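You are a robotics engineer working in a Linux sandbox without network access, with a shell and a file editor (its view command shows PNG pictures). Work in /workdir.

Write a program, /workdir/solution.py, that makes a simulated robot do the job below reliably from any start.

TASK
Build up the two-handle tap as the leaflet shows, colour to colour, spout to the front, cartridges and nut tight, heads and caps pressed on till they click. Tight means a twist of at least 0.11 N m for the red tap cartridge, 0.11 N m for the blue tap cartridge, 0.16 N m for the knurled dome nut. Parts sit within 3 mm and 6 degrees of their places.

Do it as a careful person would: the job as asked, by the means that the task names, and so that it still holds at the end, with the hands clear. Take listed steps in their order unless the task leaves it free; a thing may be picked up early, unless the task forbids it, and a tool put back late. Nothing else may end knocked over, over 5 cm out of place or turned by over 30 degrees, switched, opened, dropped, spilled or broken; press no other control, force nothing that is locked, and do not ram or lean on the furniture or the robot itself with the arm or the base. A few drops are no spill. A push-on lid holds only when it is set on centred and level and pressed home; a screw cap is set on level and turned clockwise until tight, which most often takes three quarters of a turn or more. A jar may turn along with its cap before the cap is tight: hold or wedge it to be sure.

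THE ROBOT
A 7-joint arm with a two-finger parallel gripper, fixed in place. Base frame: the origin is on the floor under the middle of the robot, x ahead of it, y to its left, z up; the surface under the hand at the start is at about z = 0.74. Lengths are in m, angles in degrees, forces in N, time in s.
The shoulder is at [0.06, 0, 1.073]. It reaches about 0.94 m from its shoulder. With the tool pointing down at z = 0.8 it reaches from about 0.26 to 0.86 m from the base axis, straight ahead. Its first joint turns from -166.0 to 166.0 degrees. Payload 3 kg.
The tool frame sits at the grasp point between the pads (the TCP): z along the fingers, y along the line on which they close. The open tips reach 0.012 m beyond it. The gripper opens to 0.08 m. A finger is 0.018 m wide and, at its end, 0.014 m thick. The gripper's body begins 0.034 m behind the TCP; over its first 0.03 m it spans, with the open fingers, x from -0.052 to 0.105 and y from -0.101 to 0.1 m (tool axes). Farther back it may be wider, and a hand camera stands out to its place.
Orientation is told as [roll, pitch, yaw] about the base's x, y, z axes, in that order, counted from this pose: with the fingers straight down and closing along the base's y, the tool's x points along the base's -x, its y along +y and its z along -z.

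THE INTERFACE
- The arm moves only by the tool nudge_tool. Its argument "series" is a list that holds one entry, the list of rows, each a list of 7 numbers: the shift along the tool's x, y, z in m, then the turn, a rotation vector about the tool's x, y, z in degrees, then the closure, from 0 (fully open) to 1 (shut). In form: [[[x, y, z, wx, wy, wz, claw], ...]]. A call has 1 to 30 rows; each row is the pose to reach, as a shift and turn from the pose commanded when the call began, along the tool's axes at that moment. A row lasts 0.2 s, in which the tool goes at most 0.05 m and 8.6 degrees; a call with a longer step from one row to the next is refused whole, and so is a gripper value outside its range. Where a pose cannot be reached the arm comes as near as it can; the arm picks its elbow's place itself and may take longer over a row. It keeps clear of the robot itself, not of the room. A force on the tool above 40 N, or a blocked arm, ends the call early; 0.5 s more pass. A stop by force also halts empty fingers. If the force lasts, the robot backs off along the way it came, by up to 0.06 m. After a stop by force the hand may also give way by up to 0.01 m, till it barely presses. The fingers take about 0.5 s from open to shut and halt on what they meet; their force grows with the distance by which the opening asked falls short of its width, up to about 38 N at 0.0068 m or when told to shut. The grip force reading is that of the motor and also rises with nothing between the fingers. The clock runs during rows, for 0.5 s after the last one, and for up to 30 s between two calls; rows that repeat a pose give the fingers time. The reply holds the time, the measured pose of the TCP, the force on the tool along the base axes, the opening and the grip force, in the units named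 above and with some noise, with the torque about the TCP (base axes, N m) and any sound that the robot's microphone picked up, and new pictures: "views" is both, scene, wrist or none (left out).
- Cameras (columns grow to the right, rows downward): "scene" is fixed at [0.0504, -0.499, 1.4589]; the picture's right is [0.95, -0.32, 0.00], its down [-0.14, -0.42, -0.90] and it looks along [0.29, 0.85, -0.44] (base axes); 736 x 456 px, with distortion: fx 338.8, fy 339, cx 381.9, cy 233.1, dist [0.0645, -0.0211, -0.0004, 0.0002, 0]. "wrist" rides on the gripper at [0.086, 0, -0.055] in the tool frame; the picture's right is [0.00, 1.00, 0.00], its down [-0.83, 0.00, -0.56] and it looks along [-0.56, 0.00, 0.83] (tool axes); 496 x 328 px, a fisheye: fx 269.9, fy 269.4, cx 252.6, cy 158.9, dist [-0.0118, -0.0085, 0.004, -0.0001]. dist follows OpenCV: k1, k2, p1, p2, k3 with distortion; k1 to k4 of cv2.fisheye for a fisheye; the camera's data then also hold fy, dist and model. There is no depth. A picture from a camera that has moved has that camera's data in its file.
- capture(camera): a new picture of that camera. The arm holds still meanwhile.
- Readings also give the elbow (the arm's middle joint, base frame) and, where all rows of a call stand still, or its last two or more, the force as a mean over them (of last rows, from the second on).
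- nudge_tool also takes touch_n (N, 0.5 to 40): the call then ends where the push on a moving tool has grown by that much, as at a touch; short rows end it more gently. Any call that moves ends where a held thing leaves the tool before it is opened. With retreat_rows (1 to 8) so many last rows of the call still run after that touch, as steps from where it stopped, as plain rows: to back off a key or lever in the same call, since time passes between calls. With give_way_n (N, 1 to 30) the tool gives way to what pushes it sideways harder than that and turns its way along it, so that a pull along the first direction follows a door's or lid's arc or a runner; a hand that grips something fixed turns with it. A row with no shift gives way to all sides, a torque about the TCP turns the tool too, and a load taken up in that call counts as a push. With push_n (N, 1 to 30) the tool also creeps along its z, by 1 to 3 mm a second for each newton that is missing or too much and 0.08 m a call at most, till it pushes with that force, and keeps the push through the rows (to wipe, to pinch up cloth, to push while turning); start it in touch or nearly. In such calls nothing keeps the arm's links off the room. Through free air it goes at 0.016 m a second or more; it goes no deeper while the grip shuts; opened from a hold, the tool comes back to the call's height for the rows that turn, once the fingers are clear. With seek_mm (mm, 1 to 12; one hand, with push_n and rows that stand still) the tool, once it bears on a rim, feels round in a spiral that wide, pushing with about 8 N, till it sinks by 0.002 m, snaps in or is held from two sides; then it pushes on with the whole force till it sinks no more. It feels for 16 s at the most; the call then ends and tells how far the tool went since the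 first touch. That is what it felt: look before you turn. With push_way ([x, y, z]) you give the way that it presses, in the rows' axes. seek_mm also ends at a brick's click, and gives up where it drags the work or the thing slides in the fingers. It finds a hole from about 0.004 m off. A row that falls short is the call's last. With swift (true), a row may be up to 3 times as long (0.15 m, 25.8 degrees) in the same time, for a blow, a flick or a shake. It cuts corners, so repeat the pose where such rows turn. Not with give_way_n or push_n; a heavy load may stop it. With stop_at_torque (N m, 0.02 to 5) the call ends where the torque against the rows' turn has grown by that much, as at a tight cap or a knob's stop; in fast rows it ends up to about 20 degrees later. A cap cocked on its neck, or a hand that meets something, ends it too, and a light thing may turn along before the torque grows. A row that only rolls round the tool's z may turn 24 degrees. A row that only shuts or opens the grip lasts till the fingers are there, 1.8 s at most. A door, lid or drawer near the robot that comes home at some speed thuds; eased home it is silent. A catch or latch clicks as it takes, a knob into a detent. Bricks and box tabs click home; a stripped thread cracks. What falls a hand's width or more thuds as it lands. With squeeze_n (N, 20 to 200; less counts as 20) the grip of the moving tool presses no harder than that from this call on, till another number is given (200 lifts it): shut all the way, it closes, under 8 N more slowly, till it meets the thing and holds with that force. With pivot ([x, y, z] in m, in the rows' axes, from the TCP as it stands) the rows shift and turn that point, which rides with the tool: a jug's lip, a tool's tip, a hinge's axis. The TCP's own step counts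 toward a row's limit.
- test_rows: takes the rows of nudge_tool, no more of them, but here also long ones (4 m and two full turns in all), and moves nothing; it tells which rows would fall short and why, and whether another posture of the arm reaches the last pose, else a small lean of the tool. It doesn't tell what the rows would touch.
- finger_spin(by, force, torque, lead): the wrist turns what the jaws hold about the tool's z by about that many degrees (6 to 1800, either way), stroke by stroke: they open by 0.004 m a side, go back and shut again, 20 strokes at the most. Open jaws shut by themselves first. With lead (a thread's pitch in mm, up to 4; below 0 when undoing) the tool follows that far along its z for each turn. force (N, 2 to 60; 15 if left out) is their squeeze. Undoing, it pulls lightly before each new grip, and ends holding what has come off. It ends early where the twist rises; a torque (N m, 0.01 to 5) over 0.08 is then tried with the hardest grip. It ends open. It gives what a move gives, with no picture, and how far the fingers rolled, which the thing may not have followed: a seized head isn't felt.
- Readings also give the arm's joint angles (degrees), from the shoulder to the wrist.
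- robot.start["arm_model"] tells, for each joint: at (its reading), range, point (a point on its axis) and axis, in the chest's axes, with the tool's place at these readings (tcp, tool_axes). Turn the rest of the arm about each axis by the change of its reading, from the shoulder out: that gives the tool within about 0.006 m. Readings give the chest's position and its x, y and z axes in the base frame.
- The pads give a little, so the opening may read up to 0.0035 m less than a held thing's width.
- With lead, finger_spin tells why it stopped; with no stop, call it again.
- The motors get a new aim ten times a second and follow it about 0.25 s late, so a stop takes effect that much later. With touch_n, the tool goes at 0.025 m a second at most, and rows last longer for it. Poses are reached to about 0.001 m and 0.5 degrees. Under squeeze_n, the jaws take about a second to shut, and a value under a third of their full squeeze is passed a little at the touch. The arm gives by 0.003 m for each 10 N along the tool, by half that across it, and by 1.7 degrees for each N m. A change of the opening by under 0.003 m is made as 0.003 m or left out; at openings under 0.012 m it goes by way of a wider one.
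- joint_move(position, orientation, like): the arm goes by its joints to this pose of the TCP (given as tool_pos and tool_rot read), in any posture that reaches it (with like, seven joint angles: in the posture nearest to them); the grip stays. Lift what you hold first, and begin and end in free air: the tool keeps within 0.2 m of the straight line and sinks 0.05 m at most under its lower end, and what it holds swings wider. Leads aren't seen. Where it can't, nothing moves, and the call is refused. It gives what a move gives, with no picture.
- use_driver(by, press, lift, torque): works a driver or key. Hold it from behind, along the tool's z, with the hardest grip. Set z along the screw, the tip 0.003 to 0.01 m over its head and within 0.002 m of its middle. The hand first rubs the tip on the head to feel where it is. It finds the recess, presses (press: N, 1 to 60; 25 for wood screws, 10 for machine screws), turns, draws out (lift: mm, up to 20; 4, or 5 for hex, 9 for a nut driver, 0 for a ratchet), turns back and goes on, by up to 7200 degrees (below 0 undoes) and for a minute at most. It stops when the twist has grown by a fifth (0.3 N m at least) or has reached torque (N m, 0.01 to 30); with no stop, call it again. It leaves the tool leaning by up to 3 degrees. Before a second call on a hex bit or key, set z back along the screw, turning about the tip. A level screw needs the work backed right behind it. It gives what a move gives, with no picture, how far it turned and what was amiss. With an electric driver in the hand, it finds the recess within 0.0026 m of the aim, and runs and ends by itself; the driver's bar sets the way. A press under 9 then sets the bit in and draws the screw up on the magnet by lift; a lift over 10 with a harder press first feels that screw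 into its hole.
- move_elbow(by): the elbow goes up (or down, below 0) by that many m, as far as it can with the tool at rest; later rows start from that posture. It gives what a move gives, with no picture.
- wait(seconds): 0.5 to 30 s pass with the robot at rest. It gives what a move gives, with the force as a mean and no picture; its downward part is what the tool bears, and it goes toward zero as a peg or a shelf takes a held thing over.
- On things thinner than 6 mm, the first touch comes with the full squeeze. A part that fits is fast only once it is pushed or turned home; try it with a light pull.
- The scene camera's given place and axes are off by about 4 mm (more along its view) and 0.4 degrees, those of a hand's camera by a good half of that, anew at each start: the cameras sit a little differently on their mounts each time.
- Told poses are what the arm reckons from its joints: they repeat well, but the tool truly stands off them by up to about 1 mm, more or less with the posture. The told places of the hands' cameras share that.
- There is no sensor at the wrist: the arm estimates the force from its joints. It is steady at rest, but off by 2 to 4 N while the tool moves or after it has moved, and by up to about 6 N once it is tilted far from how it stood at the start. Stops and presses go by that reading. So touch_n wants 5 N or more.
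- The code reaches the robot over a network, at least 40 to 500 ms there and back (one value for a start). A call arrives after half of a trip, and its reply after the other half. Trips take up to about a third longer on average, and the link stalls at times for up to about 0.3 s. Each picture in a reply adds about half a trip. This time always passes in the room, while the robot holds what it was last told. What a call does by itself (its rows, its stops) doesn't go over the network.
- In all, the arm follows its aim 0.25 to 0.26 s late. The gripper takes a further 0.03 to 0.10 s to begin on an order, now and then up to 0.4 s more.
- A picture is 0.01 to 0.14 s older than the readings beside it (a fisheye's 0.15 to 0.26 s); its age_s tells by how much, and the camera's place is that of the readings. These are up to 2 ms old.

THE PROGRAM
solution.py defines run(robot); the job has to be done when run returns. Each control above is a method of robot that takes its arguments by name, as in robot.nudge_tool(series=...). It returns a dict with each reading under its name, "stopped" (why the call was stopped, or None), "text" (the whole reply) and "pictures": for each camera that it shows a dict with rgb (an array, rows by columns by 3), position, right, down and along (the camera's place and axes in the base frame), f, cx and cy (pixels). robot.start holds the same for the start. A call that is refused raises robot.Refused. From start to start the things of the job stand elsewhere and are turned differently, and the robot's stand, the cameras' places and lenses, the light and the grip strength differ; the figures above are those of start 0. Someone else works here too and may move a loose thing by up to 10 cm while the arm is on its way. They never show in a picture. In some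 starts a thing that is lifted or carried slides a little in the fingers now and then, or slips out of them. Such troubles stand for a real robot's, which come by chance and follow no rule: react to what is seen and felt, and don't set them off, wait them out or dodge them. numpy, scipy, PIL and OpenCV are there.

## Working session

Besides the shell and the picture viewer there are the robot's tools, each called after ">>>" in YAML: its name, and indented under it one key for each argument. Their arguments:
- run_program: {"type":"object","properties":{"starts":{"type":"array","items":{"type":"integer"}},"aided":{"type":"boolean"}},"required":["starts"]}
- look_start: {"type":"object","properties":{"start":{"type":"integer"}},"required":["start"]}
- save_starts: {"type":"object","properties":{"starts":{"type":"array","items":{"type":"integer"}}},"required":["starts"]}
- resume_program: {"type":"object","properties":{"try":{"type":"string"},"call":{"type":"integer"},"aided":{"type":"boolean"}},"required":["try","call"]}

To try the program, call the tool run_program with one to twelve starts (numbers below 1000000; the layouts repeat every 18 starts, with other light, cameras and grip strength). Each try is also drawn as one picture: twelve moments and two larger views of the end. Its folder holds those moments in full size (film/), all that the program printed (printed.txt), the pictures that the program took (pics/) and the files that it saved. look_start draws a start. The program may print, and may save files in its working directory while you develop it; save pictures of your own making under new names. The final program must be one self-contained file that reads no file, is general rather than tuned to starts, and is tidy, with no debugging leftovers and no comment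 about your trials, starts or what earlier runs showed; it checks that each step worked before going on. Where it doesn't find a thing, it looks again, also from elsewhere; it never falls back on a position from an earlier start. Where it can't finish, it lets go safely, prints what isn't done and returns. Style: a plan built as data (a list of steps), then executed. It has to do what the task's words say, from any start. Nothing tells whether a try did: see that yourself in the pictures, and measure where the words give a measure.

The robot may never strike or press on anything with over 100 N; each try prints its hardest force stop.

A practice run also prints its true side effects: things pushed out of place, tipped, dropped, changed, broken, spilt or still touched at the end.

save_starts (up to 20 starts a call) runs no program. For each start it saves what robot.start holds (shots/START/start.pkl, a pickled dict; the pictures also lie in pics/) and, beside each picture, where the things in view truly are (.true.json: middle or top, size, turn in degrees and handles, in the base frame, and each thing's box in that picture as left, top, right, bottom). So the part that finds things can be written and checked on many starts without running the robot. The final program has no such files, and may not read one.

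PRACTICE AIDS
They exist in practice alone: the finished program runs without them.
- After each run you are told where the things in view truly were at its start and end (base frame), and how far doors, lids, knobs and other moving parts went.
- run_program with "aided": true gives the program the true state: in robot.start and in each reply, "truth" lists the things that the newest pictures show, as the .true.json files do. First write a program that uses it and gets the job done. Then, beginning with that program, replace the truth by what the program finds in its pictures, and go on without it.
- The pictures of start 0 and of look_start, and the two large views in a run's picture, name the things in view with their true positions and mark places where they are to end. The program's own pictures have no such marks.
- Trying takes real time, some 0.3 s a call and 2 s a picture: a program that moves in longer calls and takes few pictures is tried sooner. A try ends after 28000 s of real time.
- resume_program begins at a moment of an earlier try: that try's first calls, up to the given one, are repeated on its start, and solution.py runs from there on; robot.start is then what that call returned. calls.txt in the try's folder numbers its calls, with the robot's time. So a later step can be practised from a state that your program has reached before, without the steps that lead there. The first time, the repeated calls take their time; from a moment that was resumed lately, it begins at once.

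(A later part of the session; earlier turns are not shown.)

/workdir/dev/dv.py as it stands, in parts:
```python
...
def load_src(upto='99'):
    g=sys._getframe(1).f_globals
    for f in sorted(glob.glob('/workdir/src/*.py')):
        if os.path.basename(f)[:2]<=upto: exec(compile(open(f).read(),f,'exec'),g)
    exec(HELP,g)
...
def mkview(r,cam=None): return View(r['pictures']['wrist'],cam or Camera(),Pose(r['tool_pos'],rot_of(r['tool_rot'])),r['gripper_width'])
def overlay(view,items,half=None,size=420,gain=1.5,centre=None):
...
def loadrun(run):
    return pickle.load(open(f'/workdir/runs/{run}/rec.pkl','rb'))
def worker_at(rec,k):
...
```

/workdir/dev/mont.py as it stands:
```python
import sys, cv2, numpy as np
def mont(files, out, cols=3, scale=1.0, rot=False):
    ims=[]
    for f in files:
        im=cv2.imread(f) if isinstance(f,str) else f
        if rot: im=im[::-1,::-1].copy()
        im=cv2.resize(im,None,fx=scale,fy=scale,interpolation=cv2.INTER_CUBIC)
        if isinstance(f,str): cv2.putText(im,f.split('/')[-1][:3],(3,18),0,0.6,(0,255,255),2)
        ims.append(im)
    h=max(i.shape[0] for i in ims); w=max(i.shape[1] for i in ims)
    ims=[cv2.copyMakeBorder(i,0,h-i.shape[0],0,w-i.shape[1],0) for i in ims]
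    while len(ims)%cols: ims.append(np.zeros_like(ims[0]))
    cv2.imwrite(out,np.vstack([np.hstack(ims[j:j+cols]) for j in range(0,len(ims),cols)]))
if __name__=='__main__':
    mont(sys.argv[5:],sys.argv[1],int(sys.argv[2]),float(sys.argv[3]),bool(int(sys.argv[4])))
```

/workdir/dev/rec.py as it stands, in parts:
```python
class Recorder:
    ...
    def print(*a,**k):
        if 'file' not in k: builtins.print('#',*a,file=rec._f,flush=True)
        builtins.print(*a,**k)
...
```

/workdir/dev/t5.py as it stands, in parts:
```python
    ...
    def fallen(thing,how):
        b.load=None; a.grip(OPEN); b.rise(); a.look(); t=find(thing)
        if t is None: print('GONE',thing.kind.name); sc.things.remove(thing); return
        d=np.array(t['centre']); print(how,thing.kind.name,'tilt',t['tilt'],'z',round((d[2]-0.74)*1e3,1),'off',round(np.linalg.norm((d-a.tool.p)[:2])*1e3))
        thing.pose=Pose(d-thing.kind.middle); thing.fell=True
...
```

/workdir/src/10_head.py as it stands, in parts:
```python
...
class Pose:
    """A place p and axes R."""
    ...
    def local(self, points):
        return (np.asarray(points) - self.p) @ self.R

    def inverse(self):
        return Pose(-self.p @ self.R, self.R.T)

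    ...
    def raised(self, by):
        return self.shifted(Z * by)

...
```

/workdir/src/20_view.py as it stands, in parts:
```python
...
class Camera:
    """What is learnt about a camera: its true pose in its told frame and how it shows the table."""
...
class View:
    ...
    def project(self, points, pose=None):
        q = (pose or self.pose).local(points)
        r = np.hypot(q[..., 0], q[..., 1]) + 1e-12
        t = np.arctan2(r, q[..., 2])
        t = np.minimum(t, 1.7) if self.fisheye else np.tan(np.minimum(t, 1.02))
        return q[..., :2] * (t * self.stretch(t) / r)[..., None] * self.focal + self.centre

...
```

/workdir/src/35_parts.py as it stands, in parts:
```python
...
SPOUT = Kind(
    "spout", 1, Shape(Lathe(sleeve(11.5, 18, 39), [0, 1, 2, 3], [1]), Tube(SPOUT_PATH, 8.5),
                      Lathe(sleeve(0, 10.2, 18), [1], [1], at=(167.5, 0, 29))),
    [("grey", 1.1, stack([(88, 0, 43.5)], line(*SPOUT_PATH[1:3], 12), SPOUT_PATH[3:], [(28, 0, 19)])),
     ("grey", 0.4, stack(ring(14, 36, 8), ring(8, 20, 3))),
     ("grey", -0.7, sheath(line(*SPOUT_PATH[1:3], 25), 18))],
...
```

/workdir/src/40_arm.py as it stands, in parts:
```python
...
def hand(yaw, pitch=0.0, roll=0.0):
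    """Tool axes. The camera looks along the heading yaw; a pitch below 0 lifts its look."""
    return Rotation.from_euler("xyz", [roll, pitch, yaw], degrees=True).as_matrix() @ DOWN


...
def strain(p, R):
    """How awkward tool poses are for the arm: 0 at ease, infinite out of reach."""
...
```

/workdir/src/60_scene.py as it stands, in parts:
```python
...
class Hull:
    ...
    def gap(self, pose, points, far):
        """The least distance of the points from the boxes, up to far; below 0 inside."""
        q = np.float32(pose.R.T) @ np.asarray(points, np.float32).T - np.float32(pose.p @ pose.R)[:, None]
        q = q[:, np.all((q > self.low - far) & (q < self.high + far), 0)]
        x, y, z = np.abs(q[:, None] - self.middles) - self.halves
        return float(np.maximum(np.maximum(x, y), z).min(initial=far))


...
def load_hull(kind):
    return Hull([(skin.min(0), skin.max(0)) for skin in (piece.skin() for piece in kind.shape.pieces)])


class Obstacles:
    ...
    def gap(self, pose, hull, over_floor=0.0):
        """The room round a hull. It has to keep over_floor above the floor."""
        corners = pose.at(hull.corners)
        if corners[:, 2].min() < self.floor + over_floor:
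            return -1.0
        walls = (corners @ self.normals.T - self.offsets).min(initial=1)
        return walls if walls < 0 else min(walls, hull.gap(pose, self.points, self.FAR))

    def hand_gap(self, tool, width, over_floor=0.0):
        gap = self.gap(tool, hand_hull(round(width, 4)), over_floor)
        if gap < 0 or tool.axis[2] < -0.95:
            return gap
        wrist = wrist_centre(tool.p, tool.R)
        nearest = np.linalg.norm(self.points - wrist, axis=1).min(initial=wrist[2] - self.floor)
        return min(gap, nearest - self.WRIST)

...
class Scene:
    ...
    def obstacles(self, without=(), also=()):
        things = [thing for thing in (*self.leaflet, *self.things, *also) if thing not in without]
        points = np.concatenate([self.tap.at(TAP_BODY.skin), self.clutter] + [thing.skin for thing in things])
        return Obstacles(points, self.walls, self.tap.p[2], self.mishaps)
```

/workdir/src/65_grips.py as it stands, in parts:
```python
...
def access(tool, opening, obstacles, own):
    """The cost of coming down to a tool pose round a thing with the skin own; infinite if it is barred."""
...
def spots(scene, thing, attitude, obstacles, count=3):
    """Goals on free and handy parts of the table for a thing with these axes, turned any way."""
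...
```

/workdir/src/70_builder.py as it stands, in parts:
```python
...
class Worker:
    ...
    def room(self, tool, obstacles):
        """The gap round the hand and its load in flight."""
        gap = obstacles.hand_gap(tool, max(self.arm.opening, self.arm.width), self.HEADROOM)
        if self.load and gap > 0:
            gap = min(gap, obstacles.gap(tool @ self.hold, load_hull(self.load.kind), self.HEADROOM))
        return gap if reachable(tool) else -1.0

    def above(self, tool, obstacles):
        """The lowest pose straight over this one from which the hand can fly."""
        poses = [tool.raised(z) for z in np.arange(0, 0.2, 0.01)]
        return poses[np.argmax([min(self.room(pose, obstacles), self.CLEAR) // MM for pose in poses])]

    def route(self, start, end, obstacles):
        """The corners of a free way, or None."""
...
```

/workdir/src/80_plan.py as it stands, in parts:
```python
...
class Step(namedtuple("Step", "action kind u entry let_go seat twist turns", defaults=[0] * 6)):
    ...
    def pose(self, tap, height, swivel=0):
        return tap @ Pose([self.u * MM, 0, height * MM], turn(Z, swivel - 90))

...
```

```bash
cd /workdir; cat src/80_plan*; cat dev/hook.py dev/rec.py dev/dv.py
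```

```text
# ---------------------------------------------------------------- building the tap

class Step(namedtuple("Step", "action kind u entry let_go seat twist turns", defaults=[0] * 6)):
    """u is the place along the tap. Heights are those of the part's foot over the table, in mm:
    where it first meets its guide, where the fingers leave it, and where it ends."""

    def pose(self, tap, height, swivel=0):
        return tap @ Pose([self.u * MM, 0, height * MM], turn(Z, swivel - 90))

    def goals(self, tap):
        return [Goal(0, self.pose(tap, self.let_go, swivel)) for swivel in range(0, 360, 10 if self.kind.round else 360)]


def stands(thing):
    return thing.kind.round and thing.pose.axis[2] > 0.99


class Builder(Worker):
    """The actions that the steps of the plan name."""

    EASY = 5.5

    def __init__(self, robot):
        super().__init__(robot)
        self.fitted = {}

    def resting_places(self, thing, step, obstacles):
        """Goals on the table for a thing; each also costs what it takes to fit the thing from there."""
        kind, seats, goals = thing.kind, step.goals(self.scene.tap), []
        attitudes = [turn(Y, 11.5) if kind is SPOUT else np.eye(3)] + [thing.pose.R] * int(thing.pose.axis[2] < 0.7)
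        for attitude in attitudes:
            known = {}
            for goal in spots(self.scene, thing, attitude, obstacles, 3 if attitude[2, 2] > 0.7 else 5):
                moved = Thing(kind, goal.pose)
                key = tuple(goal.pose.p.round(3)) if stands(moved) else len(known)
                if key not in known:
                    known[key] = min(ease(moved, seats, obstacles), 30)
                goals.append((Goal(goal.cost + known[key], goal.pose), known[key]))
        return goals

    def stage(self, thing, step, views, cost, also=()):
        """Moves a thing to a place from which it is clearly easier to fit than at this cost, if there is one."""
        places = self.resting_places(thing, step, self.scene.obstacles([thing], also))
        goals = [goal for goal, then in places if then < cost - 1]
        way = self.choose([thing], goals, rough=True)
        if way.grip:
            if self.take(thing, way.grip, views):
                self.put_down(way.goal.pose)
        elif cost == np.inf:
            self.shove(thing, goals)
        return way.grip or cost == np.inf

    def fetch(self, step):
        """Takes the step's part in a grip that can fit it; returns the pose to bring it to."""
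        scene = self.scene
        if not scene.loose(step.kind):
            self.survey()
        for _ in range(7):
            things = scene.loose(step.kind)
            self.must(things, f"no {step.kind.name} is in sight")
            things = [thing for thing in things if stands(thing)] or things[:1]
            views = [] if stands(things[0]) else self.inspect(things[0])
            way = self.choose(things, step.goals(scene.tap))
            if way.cost < self.EASY or not self.stage(way.thing, step, views, way.cost):
                if self.take(way.thing, way.grip, views):
                    return way.goal.pose
        raise Trouble(f"the {step.kind.name} can't be brought to a good place")

    def insert(self, step, force=10):
        """Brings the step's part over its place and lowers it, feeling for the way where it meets a rim."""
        arm, tool = self.arm, self.fetch(step) @ self.hold.inverse()
        lead = (step.entry - step.let_go) * MM
        self.goto(tool.raised(lead + 0.016))
        if arm.move(tool.raised(lead + 4 * MM), touch_n=TOUCH):
            arm.settle(tool.raised(lead + 4 * MM))
        guided = False
        for spiral in (4, 7, 10, 0):
            arm.move(Pose([*arm.aim.p[:2], tool.p[2] - 2 * MM], tool.R), step=3 * MM, touch_n=TOUCH - 2)
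            self.must(arm.width > 0.008, f"the {step.kind.name} slipped out")
            if arm.tool.p[2] < tool.p[2] + min(lead - 3 * MM, 6 * MM if guided else 2.5 * MM):
                return
            self.must(spiral, f"the {step.kind.name} does not go onto its place")
            arm.push(force, seek_mm=spiral)
            guided = "two sides" in arm.text or "snap" in arm.text
            if guided and lead < 6 * MM:
                return

    def mount(self, step, force=10):
        """The step's part, which is put on its place unless it is there already."""
        if step not in self.fitted:
            self.insert(step, force)
            thing = self.fitted[step] = self.load
            self.arm.move(self.arm.aim.raised(0.3 * MM))
            self.let_go()
            thing.pose, thing.loose = step.pose(self.scene.tap, step.let_go if step.turns else step.seat), False
        return self.fitted[step]

    def expect(self, step, there):
        """Gives the step's part up for lost unless it was found on its place."""
        if not there:
            self.fitted.pop(step).loose = True
            raise Trouble(f"the {step.kind.name} is not on the tap")

    def stance(self, step, heights, opening, arcs=(0,)):
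        """A pose of the hand on the axis of the step's seated part, and the arc that it can turn clockwise from there."""
        seat, obstacles = step.pose(self.scene.tap, step.seat), self.scene.obstacles([self.fitted[step]])
        out, options = heading(seat.p - SHOULDER), []
        for height, arc, pitch, middle in itertools.product(heights, arcs, range(0, -25, -4), range(-30, 91, 15)):
            tools = [Pose(seat.at(height * Z), hand(out + middle + arc / 2 - yaw, pitch)) for yaw in range(0, arc + 1, 10)]
            cost = max(strain(tool.p, tool.R) for tool in tools) - arc / 100 + 2 * (pitch < 0) + 100 * height
            options.append((cost, arc, tools))
        for cost, arc, tools in sorted(options, key=lambda option: option[0]):
            if cost < np.inf and all(obstacles.hand_gap(tool, opening) > 0 for tool in tools) and self.arm.can(*tools[::3]):
                return tools[0], arc
        raise Trouble(f"the {step.kind.name} can't be reached on the tap")

    def press_top(self, step, force=TOUCH):
        """Presses on the step's part with the shut fingertips; returns how far it stands over its seat."""
        arm, (tool, _) = self.arm, self.stance(step, [step.kind.ends[1, 2] + 0.012], 0.0)
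        tool = tool.shifted(-0.012 * (tool.axis + Z) + MM * Z)
        self.goto(tool.raised(0.018), 0.0)
        arm.move(tool.raised(-0.005 - 0.3 * MM * force), step=1.5 * MM, touch_n=force)
        proud = arm.tool.p[2] - tool.p[2]
        print("  proud", step.kind.name, round(proud / MM, 1), arm.force, arm.snaps)
        self.must(arm.move(tool.raised(0.02), step=0.01), "the hand could not rise")
        self.expect(step, proud > -3 * MM)
        return proud

    def lay(self, step):
        """Lays the part on its place and sees that it hides the brass that it goes round."""
        thing = self.mount(step)
        self.rise()
        view, collar = self.arm.look(), step.kind.shape.pieces[0]
        points = thing.pose.at(ring(collar.profile[0, 0], collar.height / 2, 36))
        facing = points[np.argsort(np.linalg.norm(points - view.pose.p, axis=1))[:9]]
        print("  brass", thing.kind.name, view.read("brass", facing).mean().round(2))
        self.expect(step, view.read("brass", facing).mean() < 0.6)

    def click_on(self, step):
        snaps = self.arm.snaps
        self.mount(step, 25)
        for force in (27, 33):
            proud = self.press_top(step, force)
            if self.arm.snaps > snaps:
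                break
        self.must(proud < (2.5 * MM if self.arm.snaps > snaps else MM), f"the {step.kind.name} does not click home")

    def stroke(self, step, start, arc, pace):
        """Grips the part at the tool pose start, turns it by arc, in calls of pace degrees, and goes back open.

        Returns whether it was tight: then it bears the twist, and its corners wedge the fingers apart.
        """
        arm, thing, handle = self.arm, self.fitted[step], HANDLES[step.kind][0]
        rows = int(np.ceil(pace / (20 if start.axis[2] < -0.9999 else 7.5)))
        sink = min(thing.pose.p[2] - step.pose(self.scene.tap, step.seat).p[2],
                   (step.let_go - step.seat) * MM / step.turns * arc / 360)
        poses = [(thing.pose @ start).turned(turn(Z, -arc * t)).raised(-sink * t) for t in np.linspace(0, 1, 1 + rows * arc // pace)]
        arm.opening, narrowest, tight, log = 0, OPEN, False, []
        for done in range(rows + 1, len(poses) + 1, rows):
            arm.follow(poses[done - rows - 1:done], squeeze_n=SQUEEZE + 4)
            self.must(abs(arm.width - handle.width) < 4 * MM, f"the {step.kind.name} is not between the fingers")
            narrowest = min(narrowest, arm.width)
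            tight = arm.width > narrowest + 0.4 * MM and arm.torque[2] > step.twist + 0.06
            log.append(f"{arm.width*1e3:.1f}/{arm.torque[2]:.2f}")
            if tight:
                break
        if pace < arc: print("  test", step.kind.name, *log)
        thing.pose, arm.opening = thing.pose.raised(-sink), handle.width + 8 * MM
        self.must(arm.follow(poses[:done][::-1]), "the hand could not turn back")
        arm.trust(0.4)
        return tight

    def screw_on(self, step):
        """Turns the part down stroke by stroke, and on till it is tight; the fingers slip long before a thread gives."""
        thing, handle = self.mount(step), HANDLES[step.kind][0]
        seat = step.pose(self.scene.tap, step.seat)
        tool, arc = self.stance(step, handle.points[0, 2] + np.array([13, 16]) * MM, handle.width + 8 * MM, (120, 60))
        start = seat.inverse() @ tool
        self.goto(thing.pose @ start, handle.width + 8 * MM)
        self.arm.settle(thing.pose @ start)
        while thing.pose.p[2] > seat.p[2] + 0.1 * MM:
            self.stroke(step, start, arc, arc)
        for _ in range(4):
            for _ in range(240 // arc):
                self.stroke(step, start, arc, arc)
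            if self.stroke(step, start, 60, 5):
                self.must(self.press_top(step) < 2 * MM, f"the {step.kind.name} is stuck over its seat")
                return
        raise Trouble(f"the {step.kind.name} does not get tight")

    def square_spout(self, step):
        """Swivels the spout to the front by pinching its tube at the place where it belongs."""
        arm, tap = self.arm, self.scene.tap
        point = step.pose(tap, step.seat).at(np.array([142, 0, 71]) * MM)
        tool = min((Pose(point, hand(heading(tap.R[:, 1]) + yaw)) for yaw in (0, 180)), key=lambda t: strain(t.p, t.R))
        self.goto(tool, OPEN)
        arm.settle(tool)
        arm.grip(0, squeeze_n=20)
        self.must(abs(arm.width - 0.016) < 4 * MM, "the spout is not between the fingers")
        self.let_go()

    def clear_front(self, step):
        """Moves the loose parts that the mounted spout would hang over."""
        scene = self.scene
        spout = Thing(SPOUT, step.pose(scene.tap, step.seat))
        for later in (s for s in PLAN[PLAN.index(step):] if s.kind is not SPOUT):
            for thing in scene.loose(later.kind):
                seats, others = later.goals(scene.tap), [thing, *scene.loose(SPOUT)]
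                cost = min(ease(thing, seats, scene.obstacles(others, [spout])), 30)
                if cost > ease(thing, seats, scene.obstacles(others)) + 1.2:
                    self.stage(thing, later, [], cost, [spout])

    def free_hand(self):
        """Puts down what the hand still holds and rises."""
        thing, scene = self.load, self.scene
        if thing and self.arm.width > 0.008:
            self.rise()
            obstacles = scene.obstacles([thing])
            goals = spots(scene, thing, thing.pose.R, obstacles)
            tools = [goal.pose @ self.hold.inverse() for goal in goals]
            for goal, tool in sorted(zip(goals, tools), key=lambda pair: pair[0].cost + strain(pair[1].p, pair[1].R)):
                if access(tool, self.arm.width + 8 * MM, obstacles, np.zeros((0, 3))) < np.inf:
                    self.put_down(goal.pose)
                    break
        else:
            self.load = None
            self.let_go()
        self.rise()

    def carry_out(self, step):
        """Does a step; after a mishap it frees the hand, looks at everything again and starts the step anew."""
        for tries_left in (3, 2, 1, 0):
            try:
                self.unwind()
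                return getattr(self, step.action)(step)
            except Trouble as trouble:
                if not tries_left:
                    raise
                print(f"Trying again, as {trouble}.")
                self.scene.mishaps.append(self.arm.tool)
                self.free_hand()
                self.survey()


RED, BLUE = -90, 90
PLAN = [
    Step("lay", BASE_RING, RED, 59, 44, 44),
    Step("lay", BASE_RING, BLUE, 59, 44, 44),
    Step("screw_on", CARTRIDGE["blue"], BLUE, 59, 51, 46, 0.11, 3),
    Step("screw_on", CARTRIDGE["red"], RED, 59, 51, 46, 0.11, 3),
    Step("lay", SHROUD, RED, 60, 52, 52),
    Step("lay", SHROUD, BLUE, 60, 52, 52),
    Step("lay", GLIDE_RING, 0, 94, 66, 44),
    Step("clear_front", SPOUT, 0, seat=49),
    Step("lay", SPOUT, 0, 94, 49, 49),
    Step("square_spout", SPOUT, 0, seat=49),
    Step("lay", GLIDE_RING, 0, 94, 89, 89),
    Step("screw_on", NUT, 0, 107, 105, 94.5, 0.16, 6),
    Step("square_spout", SPOUT, 0, seat=49),
    Step("click_on", HEAD["red"], RED, 100, 97, 86),
    Step("click_on", HEAD["blue"], BLUE, 100, 97, 86),
    Step("click_on", CAP["red"], RED, 114, 111, 107.6),
    Step("click_on", CAP["blue"], BLUE, 114, 111, 107.6),
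]


def run(robot):
    builder, steps = Builder(robot), list(PLAN)
    try:
        builder.find_tap()
        builder.survey()
        while steps:
            builder.carry_out(steps[0])
            steps.pop(0)
        print("The tap is built up.")
    except (Trouble, robot.Refused) as trouble:
        print(f"Giving up, as {trouble}. Not done:")
        for step in steps:
            print(f"  {step.action.replace('_', ' ')}: {step.kind.name}")
    if builder.scene:
        with contextlib.suppress(Trouble, robot.Refused):
            builder.free_hand()
            builder.goto(builder.home)
DUMP=[]
TNAME={'shroud':'valve shroud','dome nut':'knurled dome nut','spout':'swivel spout','leaflet':'tap leaflet'}
for h in ('red','blue'): TNAME.update({f'{h} head':f'{h} tap head',f'{h} cap':f'{h} index cap',f'{h} cartridge':f'{h} tap cartridge'})
np.set_printoptions(precision=2,suppress=True,linewidth=200)
import time as _time,pickle as _pickle
_T0=_time.time()
def _pk(p): return (p.p,p.R)
def _state(w):
    sc=w.scene
    return dict(tap=_pk(sc.tap),mount=_pk(w.arm.camera.mount),tint=w.arm.camera.table_tint,corners=getattr(sc,'corners',None),sides=sc.sides,walls=sc.walls,clutter=sc.clutter,
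        things=[(t.kind.name,t.pose.p,t.pose.R,t.loose) for t in sc.leaflet+sc.things],load=(sc.leaflet+sc.things).index(w.load) if w.load else None,hold=_pk(w.hold) if w.hold else None,opening=w.arm.opening,fitted={PLAN.index(s):(sc.leaflet+sc.things).index(t) for s,t in getattr(w,'fitted',{}).items()})
def _short(a):
    if isinstance(a,Thing): return a.kind.name
    if isinstance(a,Step): return f'{getattr(a.kind,"name","")}@{a.u}'
    if isinstance(a,Grip): return f'grip(c{a.cost:.1f} w{a.handle.width*1e3:.0f} lean{angle_between(a.tool.axis,-Z):.0f} roll{np.degrees(np.arcsin(a.tool.R[2,1])):.0f})'
    return ''
def _wrap(cls,name):
    f=getattr(cls,name,None)
    if f is None: return
    def g(self,*a,**k):
        r=self.arm.robot
        r.note(f'>> {name}',*map(_short,a),f'[{_time.time()-_T0:.0f}s]')
        if self.scene: DUMP.append((name,r._n,len(r._pics),[_short(x) for x in a],_state(self)))
        out=f(self,*a,**k)
        if self.scene: DUMP.append(('/'+name,r._n,len(r._pics),[_short(x) for x in a],_state(self)))
        return out
    setattr(cls,name,g)
for _n in 'find_tap survey inspect take let_go put_down insert lay screw_on click_on screw stage shove clear_front free_hand square_spout press_top unwind'.split(): _wrap(Builder,_n)
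_refine=refine
def refine(kind,pose,views,*a,**k):
    p,f=_refine(kind,pose,views,*a,**k)
    if k or a: print(f'  refine {kind.name} n{len(views)} fit {f:.2f} d{(p.at(kind.middle)-pose.at(kind.middle))*1e3} turn {np.degrees(np.linalg.norm(rotation_vector(p.R@pose.R.T))):.1f}',file=_NOTE[0]._f,flush=True)
    return p,f
_NOTE=[None,None]; _init=Worker.__init__
def _newinit(self,robot):
    _NOTE[:]=robot,self; _init(self,robot)
Worker.__init__=_newinit
def _truth(w,*names):
    tr=w.arm.robot._last.get('truth') or []
    tr=tr["things"] if isinstance(tr,dict) else tr
    for t in tr:
        if any(n in t["name"] for n in names): print("  TRUE",t["name"],w.scene.tap.local(np.array(t["centre"]))*1e3,"foot",round((t["foot_top_z"][0]-0.74)*1e3,1),"yaw",t["yaw"],"tilt",t["tilt"])


class Recorder:
    SKIP=('time','tool_pos','tool_rot','wrist_force','wrist_torque','gripper_width','gripper_force','joint angles','elbow','chest position','chest axes',"joints allow a turn about the tool's z of",'truth')
    def __init__(self,robot):
        self._r=robot; self.start=robot.start; self.Refused=robot.Refused; self._n=0; self._f=open('trace.txt','w'); self._pics=[]; self._held=None; self._last=robot.start
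    def note(self,*a):
        print('#',*a,file=self._f,flush=True)
    def __getattr__(self,name):
        def call(**kw):
            try: r=getattr(self._r,name)(**kw)
            except Exception as e:
                print(name,'REFUSED',e,file=self._f,flush=True); raise
            self._n+=1
            a={k:(f'{len(v[0])}rows claw{v[0][-1][6]:.2f}' if k=='series' else v) for k,v in kw.items()}
            extra=' | '.join(l for l in r.get('text','').split('\n') if l.split(':')[0] not in self.SKIP)[:400]; extra=__import__('re').sub(r'stops so far[^|]*\|? ?','',extra)
            s=''
            if 'tool_pos' in r:
                self._last=r
                s=f"t{r['time']} p{r['tool_pos']} r{r['tool_rot']} F{r['wrist_force']} Tz{r['wrist_torque'][2]} w{r['gripper_width']} j{[round(j) for j in r['joint angles']]}"
            if r.get('pictures'):
                self._pics.append((self._n,{**{k:v for k,v in self._last.items() if k!='pictures'},**r})); extra=f'pic {len(self._pics)-1}'
            print(self._n,name,*(f'{k}={v}' for k,v in a.items()),s,extra,file=self._f,flush=True)
            self.watch(r)
            return r
        return call
    def watch(self,r):
        w=_NOTE[1]
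        if not (w and getattr(w,'load',None) and r.get('truth') and 'tool_pos' in r): self._held=None; return
        roll,pitch,yaw=r['tool_rot']; tool=Pose(r['tool_pos'],hand(yaw,pitch,roll)); name=TNAME.get(w.load.kind.name,w.load.kind.name)
        tr=r['truth']; tr=tr['things'] if isinstance(tr,dict) else tr
        c=[t for t in tr if t['name']==name]
        if not c: return
        want=(tool@w.hold).at(w.load.kind.middle); t=min(c,key=lambda t:np.linalg.norm(t['centre']-want))
        d=tool.R.T@(t['centre']-want)*1e3; tilt=t['tilt']-angle_between((tool@w.hold).axis,Z)
        if self._held is None: self.note('HELD',name,d,round(tilt))
        elif np.linalg.norm(d-self._held[0])>2 or abs(tilt-self._held[1])>2.5: print('  SLID',name,'call',self._n,d,round(tilt),'w',r['gripper_width'])
        else: return
        self._held=(d,tilt)
_run=run
def run(robot):
    import pickle,builtins
    rec=Recorder(robot); global print
    def print(*a,**k):
        if 'file' not in k: builtins.print('#',*a,file=rec._f,flush=True)
        builtins.print(*a,**k)
    try: _run(rec)
    finally: pickle.dump(dict(start=robot.start,pics=rec._pics,dump=globals().get('DUMP')),open('rec.pkl','wb'))
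import pickle,glob,sys,time,json,os
sys.path.insert(0,'/workdir/dev')
from mont import mont
def load_src(upto='99'):
    g=sys._getframe(1).f_globals
    for f in sorted(glob.glob('/workdir/src/*.py')):
        if os.path.basename(f)[:2]<=upto: exec(compile(open(f).read(),f,'exec'),g)
    exec(HELP,g)
HELP='''
def rot_of(rpy): return Rotation.from_euler('xyz', rpy, degrees=True).as_matrix() @ np.diag([-1.0,1,-1])
def mkview(r,cam=None): return View(r['pictures']['wrist'],cam or Camera(),Pose(r['tool_pos'],rot_of(r['tool_rot'])),r['gripper_width'])
def overlay(view,items,half=None,size=420,gain=1.5,centre=None):
    px=[view.project(p.at(s.edges(view,p)[0])) for s,p in items]
    allp=np.concatenate(px) if px else np.array([centre])
    c=(allp.min(0)+allp.max(0))/2 if centre is None else np.array(centre); half=half or (allp.max(0)-allp.min(0)).max()*0.6+6
    k=size/(2*half); M=np.array([[k,0,size/2-k*c[0]],[0,k,size/2-k*c[1]]])
    im=cv2.warpAffine(np.clip(view.rgb[:,:,::-1]*gain,0,255).astype(np.uint8),M,(size,size),flags=cv2.INTER_CUBIC)
    for q,col in zip(px,itertools.cycle([(0,255,0),(255,0,255),(0,255,255)])):
        for p in q@M[:,:2].T+M[:,2]: cv2.circle(im,(int(p[0]*16),int(p[1]*16)),16,col,-1,cv2.LINE_AA,4)
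    return im
'''
HELP+='''
def getdata(st):
    d=pickle.load(open(f'/workdir/data/{st}.pkl','rb')); m=Camera(Pose(*d['mount']),d.get('tint',(-0.1,0.04)))
    return Pose(*d['tap']),[mkview(r,m) for r in d['replies']],d['truth']
def ortho(tap,V,z=0.01,step=0.002,u=(-0.55,0.52),v=(-0.32,0.3)):
    U,W=np.meshgrid(np.arange(*u,step),np.arange(v[1],v[0],-step)); P=tap.at(np.stack([U,W,z+0*U],-1))
    acc=0;ws=0
    for view in V:
        px=view.project(P); d=view.pose.p-P; w=(d[...,2]/np.linalg.norm(d,axis=-1))**24*(sample(view.layer('free'),px)>0.99)+1e-12
        acc=acc+w[...,None]*sample(view.rgb.astype(np.float32),px); ws=ws+w
    return np.clip(acc/ws[...,None]*1.2,0,255).astype(np.uint8)[...,::-1].copy()
'''
HELP+='''
def getscene(st):
    tap,V,T=getdata(st); d=pickle.load(open(f'/workdir/data/scene{st}.pkl','rb'))
    sc=Scene(tap)
    for k in ('corners','sides','walls','clutter'): setattr(sc,k,d[k])
    K={k.name:k for k in KINDS+[LEAFLET]}; th=[Thing(K[n],Pose(p,R)) for n,p,R in d['things']]
    sc.leaflet=[t for t in th if t.kind is LEAFLET]; sc.things=[t for t in th if t.kind is not LEAFLET]
    return sc,V,T
TNAME={'shroud':'valve shroud','dome nut':'knurled dome nut','spout':'swivel spout','leaflet':'tap leaflet'}
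for h in ('red','blue'): TNAME.update({f'{h} head':f'{h} tap head',f'{h} cap':f'{h} index cap',f'{h} cartridge':f'{h} tap cartridge'})
np.set_printoptions(precision=2,suppress=True,linewidth=200)
'''
HELP+='''
class FakeRobot:
    class Refused(Exception): pass
    def __init__(s,start): s.start=start
    def test_rows(s,**k): return {'text':'ok'}
def loadrun(run):
    return pickle.load(open(f'/workdir/runs/{run}/rec.pkl','rb'))
def worker_at(rec,k):
    e=rec['dump'][k]; d=e[4]
    w=Builder(FakeRobot(rec['pics'][e[2]-1][1] if e[2] else rec['start']))
    sc=w.scene=Scene(Pose(*d['tap'])); w.arm.camera=Camera(Pose(*d['mount']),d['tint'])
    for k in ('corners','sides','walls','clutter'): setattr(sc,k,d[k])
    K={k.name:k for k in KINDS+[LEAFLET]}; th=[]
    for n,p,R,loose in d['things']:
        th.append(Thing(K[n],Pose(p,R))); th[-1].loose=loose
    sc.leaflet=[t for t in th if t.kind is LEAFLET]; sc.things=[t for t in th if t.kind is not LEAFLET]
    w.load=th[d['load']] if d['load'] is not None else None; w.hold=Pose(*d['hold']) if d['hold'] else None; w.arm.opening=d['opening']
    return w
'''
```

```bash
cd /workdir; cat dev/t5.py; cat dev/tr.sh; grep -n "no free way" runs/036_start2/trace.txt runs/039_start0/trace.txt | head; ls runs/036_start0; tail -5 runs/036_start0/printed.txt
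```

```text
def run(robot):
    import pickle
    b=Builder(robot); a=b.arm; b.find_tap(); b.survey(); sc=b.scene; OUT=[]; rng=np.random.default_rng(int(sc.tap.p[1]*1e5)%1000)
    def truth():
        tr=robot._last['truth']; return tr['things'] if isinstance(tr,dict) else tr
    def find(thing):
        name=TNAME.get(thing.kind.name,thing.kind.name)
        for tries in range(2):
            c=[t for t in truth() if t['name']==name and not any(o is not thing and o.kind is thing.kind and np.linalg.norm(o.middle-t['centre'])<0.012 for o in sc.things)]
            if c: return min(c,key=lambda t:np.linalg.norm(t['centre']-a.tool.p))
            b.goto(b.home); robot.capture(camera='scene')
    def fallen(thing,how):
        b.load=None; a.grip(OPEN); b.rise(); a.look(); t=find(thing)
        if t is None: print('GONE',thing.kind.name); sc.things.remove(thing); return
        d=np.array(t['centre']); print(how,thing.kind.name,'tilt',t['tilt'],'z',round((d[2]-0.74)*1e3,1),'off',round(np.linalg.norm((d-a.tool.p)[:2])*1e3))
        thing.pose=Pose(d-thing.kind.middle); thing.fell=True
    for rnd in range(2):
        for thing in list(sc.things):
            if thing.kind not in HANDLES or getattr(thing,'fell',0) or thing.kind is SPOUT and rnd: continue
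            try:
                b.unwind(); a.look(); t=find(thing)
                if t and thing.kind is not SPOUT and np.linalg.norm((thing.middle-t['centre'])[:2])>0.006: thing.pose=thing.pose.shifted((t['centre']-thing.middle)*[1,1,0])
                ob=sc.obstacles([thing])
                if rnd==0:
                    way=b.choose([thing],[Goal(0,thing.pose)],True)
                    if not way.grip or not b.take(thing,way.grip): print('skip',thing.kind.name); continue
                    p=thing.pose; b.rise(); s=a.aim; b.goto(Pose(sc.tap.at([0,-0.1,0.16]),s.R)); b.put_down(p)
                else:
                    ang=rng.choice([90,135,135]); G=[]
                    for g in spots(sc,thing,turn(X,ang),ob,3): G+=[Goal(g.cost+h*150,g.pose.raised(h)) for h in (0.003,0.015,0.03,0.05,0.07)]
                    way=b.choose([thing],G,True)
                    if not way.grip or not b.take(thing,way.grip): print('skip',thing.kind.name,ang); continue
                    b.goto(way.goal.pose@b.hold.inverse()); a.grip(OPEN); robot.wait(seconds=1.5); fallen(thing,f'tumble {ang} h{way.goal.pose.at(thing.kind.shape.skin)[:,2].min()*1e3-740:.0f}')
            except Trouble as e:
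                if 'left the tool' in a.text: robot.wait(seconds=1.5); fallen(thing,'SLIP')
                else:
                    print('trouble',thing.kind.name,e)
                    try: b.free_hand()
                    except Trouble: pass
    n0=len(robot._pics); b.rise(); a.grip(OPEN); b.unwind(); tap=sc.tap
    for u, v, side, pitch, distance in b.TABLE_VIEWS: b.look_at(tap.at([u, v, 0]), heading(tap.R[:, 1]) + side, pitch, distance)
    n1=len(robot._pics)
    for thing in sc.things:
        if getattr(thing,'fell',0):
            b.unwind(); k=len(robot._pics)
            for side in (-70,-10,50,110): b.look_at(thing.middle, heading(thing.middle - SHOULDER) + side, 10, 0.15 + thing.kind.size)
            OUT.append((thing.kind.name,k,len(robot._pics),find(thing)))
    pickle.dump(dict(survey=(n0,n1),fallen=OUT,state=_state(b)),open('fallen.pkl','wb'))
#!/bin/bash
# usage: tr.sh run from-pattern lines
cd /workdir; sed -n "/$2/,\$p" runs/$1/trace.txt | grep -v "test_rows.*every row\|capture\| wait " | sed 's/nudge_tool series=//; s/ j\[.*\]//; s/; the commanded pose.*//; s/the force on the tool changed by as much as was asked/touch/' | cut -c1-220 | head -${3:-40}
runs/036_start2/trace.txt:299:# Trying again, as there is no free way.
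runs/039_start0/trace.txt:494:# trouble spout there is no free way
runs/039_start0/trace.txt:503:# trouble glide ring there is no free way
runs/039_start0/trace.txt:518:# trouble blue cap there is no free way
runs/039_start0/trace.txt:530:# trouble red cartridge there is no free way
runs/039_start0/trace.txt:551:# trouble shroud there is no free way
calls.txt
film
film.png
pics
printed.txt
rec.pkl
solution.py
trace.txt
  square spout: spout
  click on: red head
  click on: blue head
  click on: red cap
  click on: blue cap
```

```bash
cd /workdir; sed -n 270,305p runs/036_start2/trace.txt | cut -c1-330; echo ......; sed -n 478,505p runs/039_start0/trace.txt | cut -c1-330; cat runs/039_start*/printed.txt | grep -v "^  " | head -60
```

```text
  refine red cartridge n3 fit 0.64 d[-1.1  -0.05  0.  ] turn 3.0
  refine red cartridge n3 fit 0.63 d[-0.92 -1.38  0.  ] turn 5.6
219 test_rows series=9rows claw0.67  every row is in reach
# >> stage red cartridge red cartridge@-90   [394s]
220 test_rows series=13rows claw0.67  every row is in reach
# >> take red cartridge grip(c5.8 w14 lean32 roll-0)  [408s]
221 nudge_tool series=1rows claw0.70 t372.2 p[0.5199, 0.4268, 0.8468] r[0.2, 10.0, 112.8] F[2.4, 1.9, 0.5] Tz0.0 w0.0237 j[47, 33, -3, 106, -11, 46, -60] mean force: [2.37, 1.87, 0.56]
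222 test_rows series=5rows claw0.70  every row is in reach
223 nudge_tool series=21rows claw0.70 t377.6 p[0.5353, 0.4151, 0.8694] r[0.0, -31.9, -30.7] F[0.6, -0.1, 0.9] Tz0.03 w0.0237 j[91, 40, -48, 115, -6, 31, 88] 
224 nudge_tool series=1rows claw0.70 views=wrist t378.6 p[0.5349, 0.4155, 0.87] r[-0.1, -31.9, -30.4] F[1.0, -0.6, 0.4] Tz0.02 w0.0237 j[91, 40, -48, 115, -6, 31, 88] pic 33
  refine red cartridge n4 fit 0.64 d[-0.06  0.07  0.  ] turn 0.0
225 test_rows series=2rows claw0.70  every row is in reach
226 nudge_tool series=2rows claw0.70 t380.6 p[0.5026, 0.435, 0.8207] r[-0.1, -32.0, -30.5] F[0.9, 0.3, 1.3] Tz0.02 w0.0237 j[93, 45, -44, 115, -4, 29, 93] 
227 nudge_tool series=1rows claw0.70 views=wrist t381.6 p[0.5023, 0.4344, 0.8206] r[0.0, -32.1, -30.5] F[1.7, 1.6, 0.9] Tz-0.08 w0.0237 j[93, 45, -45, 115, -4, 29, 93] pic 34
  refine red cartridge n5 fit 0.63 d[-0.01  0.08  0.  ] turn 0.3
228 nudge_tool series=5rows claw0.70 touch_n=8 t385.4 p[0.5031, 0.435, 0.7622] r[-0.1, -32.1, -31.0] F[0.5, 0.7, 1.6] Tz0.14 w0.0237 j[90, 53, -40, 112, -2, 25, 95] 
229 nudge_tool series=3rows claw0.70 touch_n=8 t386.9 p[0.5029, 0.4348, 0.7561] r[-0.1, -32.1, -31.0] F[1.2, 3.5, 2.6] Tz-0.07 w0.0237 j[89, 53, -40, 111, -2, 25, 95] 
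230 nudge_tool series=1rows claw1.00 squeeze_n=22 t388.3 p[0.5028, 0.4347, 0.756] r[-0.1, -32.1, -31.0] F[1.1, 3.5, 2.6] Tz-0.07 w0.0129 j[89, 53, -40, 111, -2, 25, 95] mean force: [1.2, 3.51, 2.63]
# >> put_down  [424s]
231 nudge_tool series=2rows claw1.00 touch_n=20.0 t391.9 p[0.5022, 0.4345, 0.826] r[-0.1, -32.1, -31.0] F[-0.2, 0.0, -1.4] Tz0.0 w0.0129 j[93, 45, -45, 115, -5, 30, 93] 
# HELD red tap cartridge [-0.84  0.53  0.33] -1
232 test_rows series=9rows claw1.00  would fall short: row 8, 9 (row 8: the arm would meet the robot's body; short by 0.001 m and 103.0 degrees; another posture of the arm reaches the last pose)
233 test_rows series=9rows claw1.00  would fall short: row 8, 9 (row 8: the arm would meet the robot's body; short by 0.002 m and 103.0 degrees; another posture of the arm reaches the last pose)
234 test_rows series=9rows claw1.00  would fall short: row 8, 9 (row 8: the arm would meet the robot's body; short by 0.002 m and 106.0 degrees; another posture of the arm reaches the last pose)
235 test_rows series=9rows claw1.00  would fall short: row 8, 9 (row 8: the arm would meet the robot's body; short by 0.002 m and 109.0 degrees; another posture of the arm reaches the last pose)
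236 test_rows series=9rows claw1.00  would fall short: row 8, 9 (row 8: the arm would meet the robot's body; short by 0.002 m and 112.0 degrees; another posture of the arm reaches the last pose)
237 test_rows series=9rows claw1.00  would fall short: row 8, 9 (row 8: the arm would meet the robot's body; short by 0.002 m and 114.0 degrees; another posture of the arm reaches the last pose)
238 test_rows series=9rows claw1.00  would fall short: row 8, 9 (row 8: the arm would meet the robot's body; short by 0.002 m and 115.0 degrees; another posture of the arm reaches the last pose)
239 test_rows series=9rows claw1.00  would fall short: row 8, 9 (row 8: the arm would meet the robot's body; short by 0.002 m and 115.0 degrees; another posture of the arm reaches the last pose)
# Trying again, as there is no free way.
# >> free_hand [443s]
# >> put_down  [443s]
240 test_rows series=2rows claw1.00  every row is in reach
241 nudge_tool series=1rows claw1.00 t396.4 p[0.5033, 0.4351, 0.8277] r[-0.1, -32.1, -31.0] F[-0.2, 0.0, -2.2] Tz0.01 w0.0129 j[93, 45, -45, 114, -5, 30, 93] 
# HELD red tap cartridge [-1.19 -0.04  0.2 ] -1
242 nudge_tool series=2rows claw1.00 touch_n=8 t399.6 p[0.504, 0.4345, 0.7686] r[-0.1, -32.1, -31.0] F[1.3, 1.6, 0.7] Tz0.04 w0.0129 j[90, 52, -41, 112, -3, 26, 94] 
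......
# >> take spout grip(c3.7 w17 lean21 roll-10) [508s]
355 nudge_tool series=1rows claw0.40 touch_n=20.0 t473.6 p[0.3272, 0.3396, 0.8176] r[0.1, 0.0, 131.8] F[1.9, 1.3, 0.4] Tz-0.1 w0.0474 j[42, 12, 9, 150, -6, 18, -76] 
356 nudge_tool series=1rows claw0.66 t475.3 p[0.3273, 0.3396, 0.8176] r[0.1, 0.0, 131.8] F[1.9, 1.4, 0.4] Tz-0.1 w0.0267 j[42, 12, 9, 150, -6, 18, -76] mean force: [1.87, 1.42, 0.48]
357 test_rows series=6rows claw0.66  every row is in reach
358 nudge_tool series=23rows claw0.66 t480.9 p[0.8541, -0.0288, 0.8375] r[-10.9, 18.1, 95.5] F[0.8, 1.0, 1.6] Tz0.04 w0.0267 j[9, 57, -12, 71, -11, 41, -87] 
359 nudge_tool series=1rows claw0.66 views=wrist t481.7 p[0.8541, -0.0288, 0.8375] r[-10.9, 18.1, 95.5] F[1.0, 0.9, 1.8] Tz0.04 w0.0267 j[9, 57, -12, 71, -11, 41, -87] pic 58
  refine spout n1 fit 0.63 d[-3.26 -0.63  3.08] turn 1.6
360 test_rows series=2rows claw0.66  every row is in reach
361 nudge_tool series=2rows claw0.66 t483.1 p[0.8538, -0.0722, 0.8249] r[-10.9, 18.1, 95.4] F[1.9, 1.1, 1.2] Tz-0.03 w0.0267 j[6, 58, -14, 71, -8, 39, -91] 
362 nudge_tool series=1rows claw0.66 views=wrist t484.0 p[0.8539, -0.0719, 0.8249] r[-10.9, 18.1, 95.5] F[2.1, 1.2, 1.2] Tz-0.04 w0.0267 j[6, 58, -14, 71, -8, 39, -91] pic 59
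  refine spout n2 fit 0.66 d[ 0.37  1.1  -3.74] turn 2.6
363 nudge_tool series=5rows claw0.66 touch_n=8 t487.5 p[0.8547, -0.0711, 0.7678] r[-14.0, 16.5, 93.5] F[2.4, 0.4, 1.9] Tz-0.05 w0.0267 j[5, 64, -13, 70, -8, 32, -88] 
364 nudge_tool series=3rows claw0.66 touch_n=8 t488.7 p[0.8567, -0.0706, 0.7618] r[-14.0, 16.5, 93.6] F[1.4, -0.4, 1.4] Tz0.01 w0.0267 j[5, 65, -12, 68, -8, 32, -88] 
365 nudge_tool series=1rows claw1.00 squeeze_n=60 t489.8 p[0.8567, -0.0705, 0.762] r[-14.1, 16.5, 93.0] F[1.0, 0.5, 1.0] Tz0.02 w0.0165 j[5, 65, -13, 68, -8, 32, -88] mean force: [1.18, 0.11, 1.33]
366 nudge_tool series=2rows claw1.00 touch_n=20.0 t493.2 p[0.8563, -0.0712, 0.8314] r[-14.0, 16.4, 93.1] F[1.7, 0.3, -0.9] Tz-0.07 w0.0165 j[5, 57, -12, 73, -8, 36, -89] 
# HELD swivel spout [ 0.26  1.35 -1.4 ] 1
# trouble spout there is no free way
# >> free_hand [528s]
# >> put_down  [528s]
# >> unwind [528s]
367 nudge_tool series=1rows claw1.00 views=wrist t494.3 p[0.8564, -0.0712, 0.8317] r[-14.0, 16.4, 93.1] F[1.9, 0.2, -0.5] Tz-0.08 w0.0165 j[5, 57, -12, 73, -8, 36, -89] pic 60
368 test_rows series=7rows claw1.00  every row is in reach
# >> take glide ring grip(c3.8 w36 lean40 roll0) [531s]
369 nudge_tool series=1rows claw0.42 t495.8 p[0.8565, -0.0712, 0.8318] r[-14.0, 16.4, 93.1] F[1.1, 0.4, 1.6] Tz-0.05 w0.0465 j[5, 57, -12, 73, -8, 36, -89] mean force: [1.33, 0.42, 1.14]
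# HELD swivel spout [-20.62  23.32  61.35] 1
# trouble glide ring there is no free way
# >> free_hand [532s]
# >> put_down  [532s]
SLIP glide ring tilt 0 z 2.0 off 7
trouble spout there is no free way
trouble glide ring there is no free way
skip base ring 135
skip red cap 135
trouble blue cap there is no free way
skip blue cartridge 135
trouble red cartridge there is no free way
skip dome nut 135
skip base ring 90
skip red head 135
skip blue head 135
trouble shroud there is no free way
skip shroud 135
SLIP base ring tilt 22 z 13.0 off 38
tumble 90 h70 glide ring tilt 90 z 18.0 off 24
skip glide ring 135
skip base ring 135
tumble 90 h50 red cartridge tilt 102 z 10.0 off 91
skip blue cartridge 135
skip blue cap 135
skip dome nut 135
skip red cap 90
skip blue head 135
skip red head 135
skip shroud 135
skip shroud 135
skip glide ring 135
skip red cap 135
skip base ring 135
skip red cartridge 135
skip base ring 90
skip dome nut 135
tumble 90 h30 blue cartridge tilt 102 z 10.0 off 28
skip glide ring 135
skip blue cap 135
skip red head 135
GONE blue head
tumble 90 h15 shroud tilt 180 z 16.0 off 22
skip shroud 135
SLIP red head tilt 0 z 14.0 off 7
trouble shroud the shroud is not where it was
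skip glide ring 135
skip base ring 135
skip glide ring 135
skip base ring 135
skip red cartridge 135
tumble 90 h50 blue cartridge tilt 102 z 10.0 off 6
tumble 90 h15 dome nut tilt 180 z 12.0 off 15
skip red cap 135
tumble 90 h70 blue cap tilt 180 z 7.0 off 25
skip blue head 135
skip shroud 135
skip shroud 135
```

```bash
cd /workdir/dev; cat > z7.py <<'E'
from dv import *; load_src()
rec=loadrun('039_start0')
for k,e in enumerate(rec['dump']):
    if 364<=e[1]<=368: print(k,e[0],e[1],e[2],e[3])
k=[k for k,e in enumerate(rec['dump']) if e[0]=='free_hand' and e[1]==366][0]
w=worker_at(rec,k); sc=w.scene
w.arm.tool=w.arm.aim=Pose([0.8563, -0.0712, 0.8314],hand(93.1,16.4,-14.0)); w.arm.width=0.0165
ob=sc.obstacles([w.load])
for z in np.arange(-0.07,0.2,0.02):
    t=w.arm.aim.raised(z); print(round(z,2),w.room(t,ob),ob.hand_gap(t,0.0165,0.062),ob.gap(t@w.hold,load_hull(SPOUT),0.062),strain(t.p,t.R))
print(sc.tap.local(w.load.middle), sc.tap.local(sc.corners))
goals = spots(sc, w.load, w.load.pose.R, ob)
tools = [goal.pose @ w.hold.inverse() for goal in goals]
for goal, tool in sorted(zip(goals, tools), key=lambda pair: pair[0].cost + strain(pair[1].p, pair[1].R))[:4]:
    end=w.above(tool.raised(0.012),ob)
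    print(sc.tap.local(goal.pose.p),access(tool,0.024,ob,np.zeros((0,3))),w.room(end,ob),end.p,w.route(w.arm.aim,end,ob) is not None)
E
OMP_NUM_THREADS=1 python z7.py
```

```text
111 /take 365 60 ['spout', 'grip(c3.7 w17 lean21 roll-10)']
112 free_hand 366 60 []
113 put_down 366 60 ['']
114 unwind 366 60 []
115 /unwind 366 60 []
116 take 368 61 ['glide ring', 'grip(c3.8 w36 lean40 roll0)']
-0.07 -1.0 -1.0 -1.0 1.1924358099843841
-0.05 -1.0 -1.0 -1.0 1.1924358099843841
-0.03 -1.0 -1.0 -1.0 1.1924358099843841
-0.01 -1.0 0.008019002832955091 -1.0 1.1924358099843841
0.01 -0.01852838221261932 0.008019002832955091 -0.01852838221261932 1.1924358099843841
0.03 -0.01852838221261932 0.008019002832955091 -0.01852838221261932 1.1924358099843841
0.05 -0.01852838221261932 0.008019002832955091 -0.01852838221261932 1.1924358099843841
0.07 -0.01852838221261932 0.008019002832955091 -0.01852838221261932 1.1924358099843841
0.09 -0.01852838221261932 0.008019002832955091 -0.01852838221261932 1.1924358099843841
0.11 -0.01852838221261932 0.008019002832955091 -0.01852838221261932 1.1924358099843841
0.13 -0.01852838221261932 0.008019002832955091 -0.01852838221261932 1.1924358099843841
0.15 -0.01852838221261932 0.008019002832955091 -0.01852838221261932 1.1924358099843841
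0.17 -0.01852838221261932 0.008019002832955091 -0.01852838221261932 1.1924358099843841
0.19 -0.01852838221261932 0.008019002832955091 -0.01852838221261932 1.1924358099843841
[ 0.38 -0.04  0.01] [[-0.52  0.27  0.  ]
 [-0.52 -0.28  0.  ]
 [ 0.44 -0.27  0.  ]
 [ 0.44  0.27  0.  ]]
[ 0.37 -0.07  0.02] inf -0.02505733148674416 [ 0.78 -0.15  0.83] False
[ 0.4  -0.19  0.02] inf -0.04604750737517316 [ 0.72 -0.2   0.83] False
[ 0.11 -0.11  0.02] inf 0.019999999552965164 [ 0.63 -0.02  0.84] False
[ 0.2  -0.25  0.02] 0.0 0.019999999552965164 [ 0.63 -0.15  0.84] False
```

```bash
cd /workdir/dev; cat > z8.py <<'E'
from dv import *; load_src()
ims=[]
for st in (0,1,8,16):
    rec=loadrun(f'039_start{st}'); F=pickle.load(open(f'/workdir/runs/039_start{st}/fallen.pkl','rb')); d=F['state']; cam=Camera(Pose(*d['mount']),d['tint'])
    for name,k0,k1,t in F['fallen']:
        print(st,name,k0,k1,t and (t['centre'],t['tilt'],t['yaw'],t.get('size')))
        if not t or 'cartridge' in name or (t['tilt']==0): continue
        row=[]
        for k in range(k0,k1):
            v=mkview(rec['pics'][k][1],cam); row.append(overlay(v,[],half=45,size=300,centre=v.project(np.array(t['centre'])),gain=1.3))
        row+=[np.zeros((300,300,3),np.uint8)]*(4-len(row)); ims.append(np.hstack(row))
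cv2.imwrite('m.png',np.vstack(ims))
E
OMP_NUM_THREADS=1 python z8.py
```

```text
0 glide ring 83 83 ([0.556, 0.053, 0.742], 0, -81.0, [0.036, 0.036, 0.005])
1 glide ring 86 90 ([0.541, 0.407, 0.758], 90, 97.0, [0.036, 0.036, 0.005])
1 red cartridge 90 94 ([0.056, 0.411, 0.75], 102, 135.0, [0.024, 0.024, 0.054])
1 base ring 94 97 ([0.177, 0.664, 0.753], 22, -103.0, [0.05, 0.05, 0.008])
8 blue cartridge 91 95 ([0.466, 0.383, 0.75], 102, -7.0, [0.024, 0.024, 0.054])
8 dome nut 95 99 ([0.411, 0.394, 0.752], 180, 76.0, [0.036, 0.036, 0.024])
8 blue cap 99 103 ([0.37, 0.485, 0.747], 180, -85.0, [0.022, 0.022, 0.014])
8 red head 103 107 ([0.31, 0.441, 0.754], 0, 1.0, [0.044, 0.044, 0.028])
16 blue cartridge 92 94 ([0.306, -0.594, 0.75], 102, 68.0, [0.024, 0.024, 0.054])
16 shroud 94 98 ([0.272, -0.509, 0.756], 180, 89.0, [0.041, 0.041, 0.032])
```

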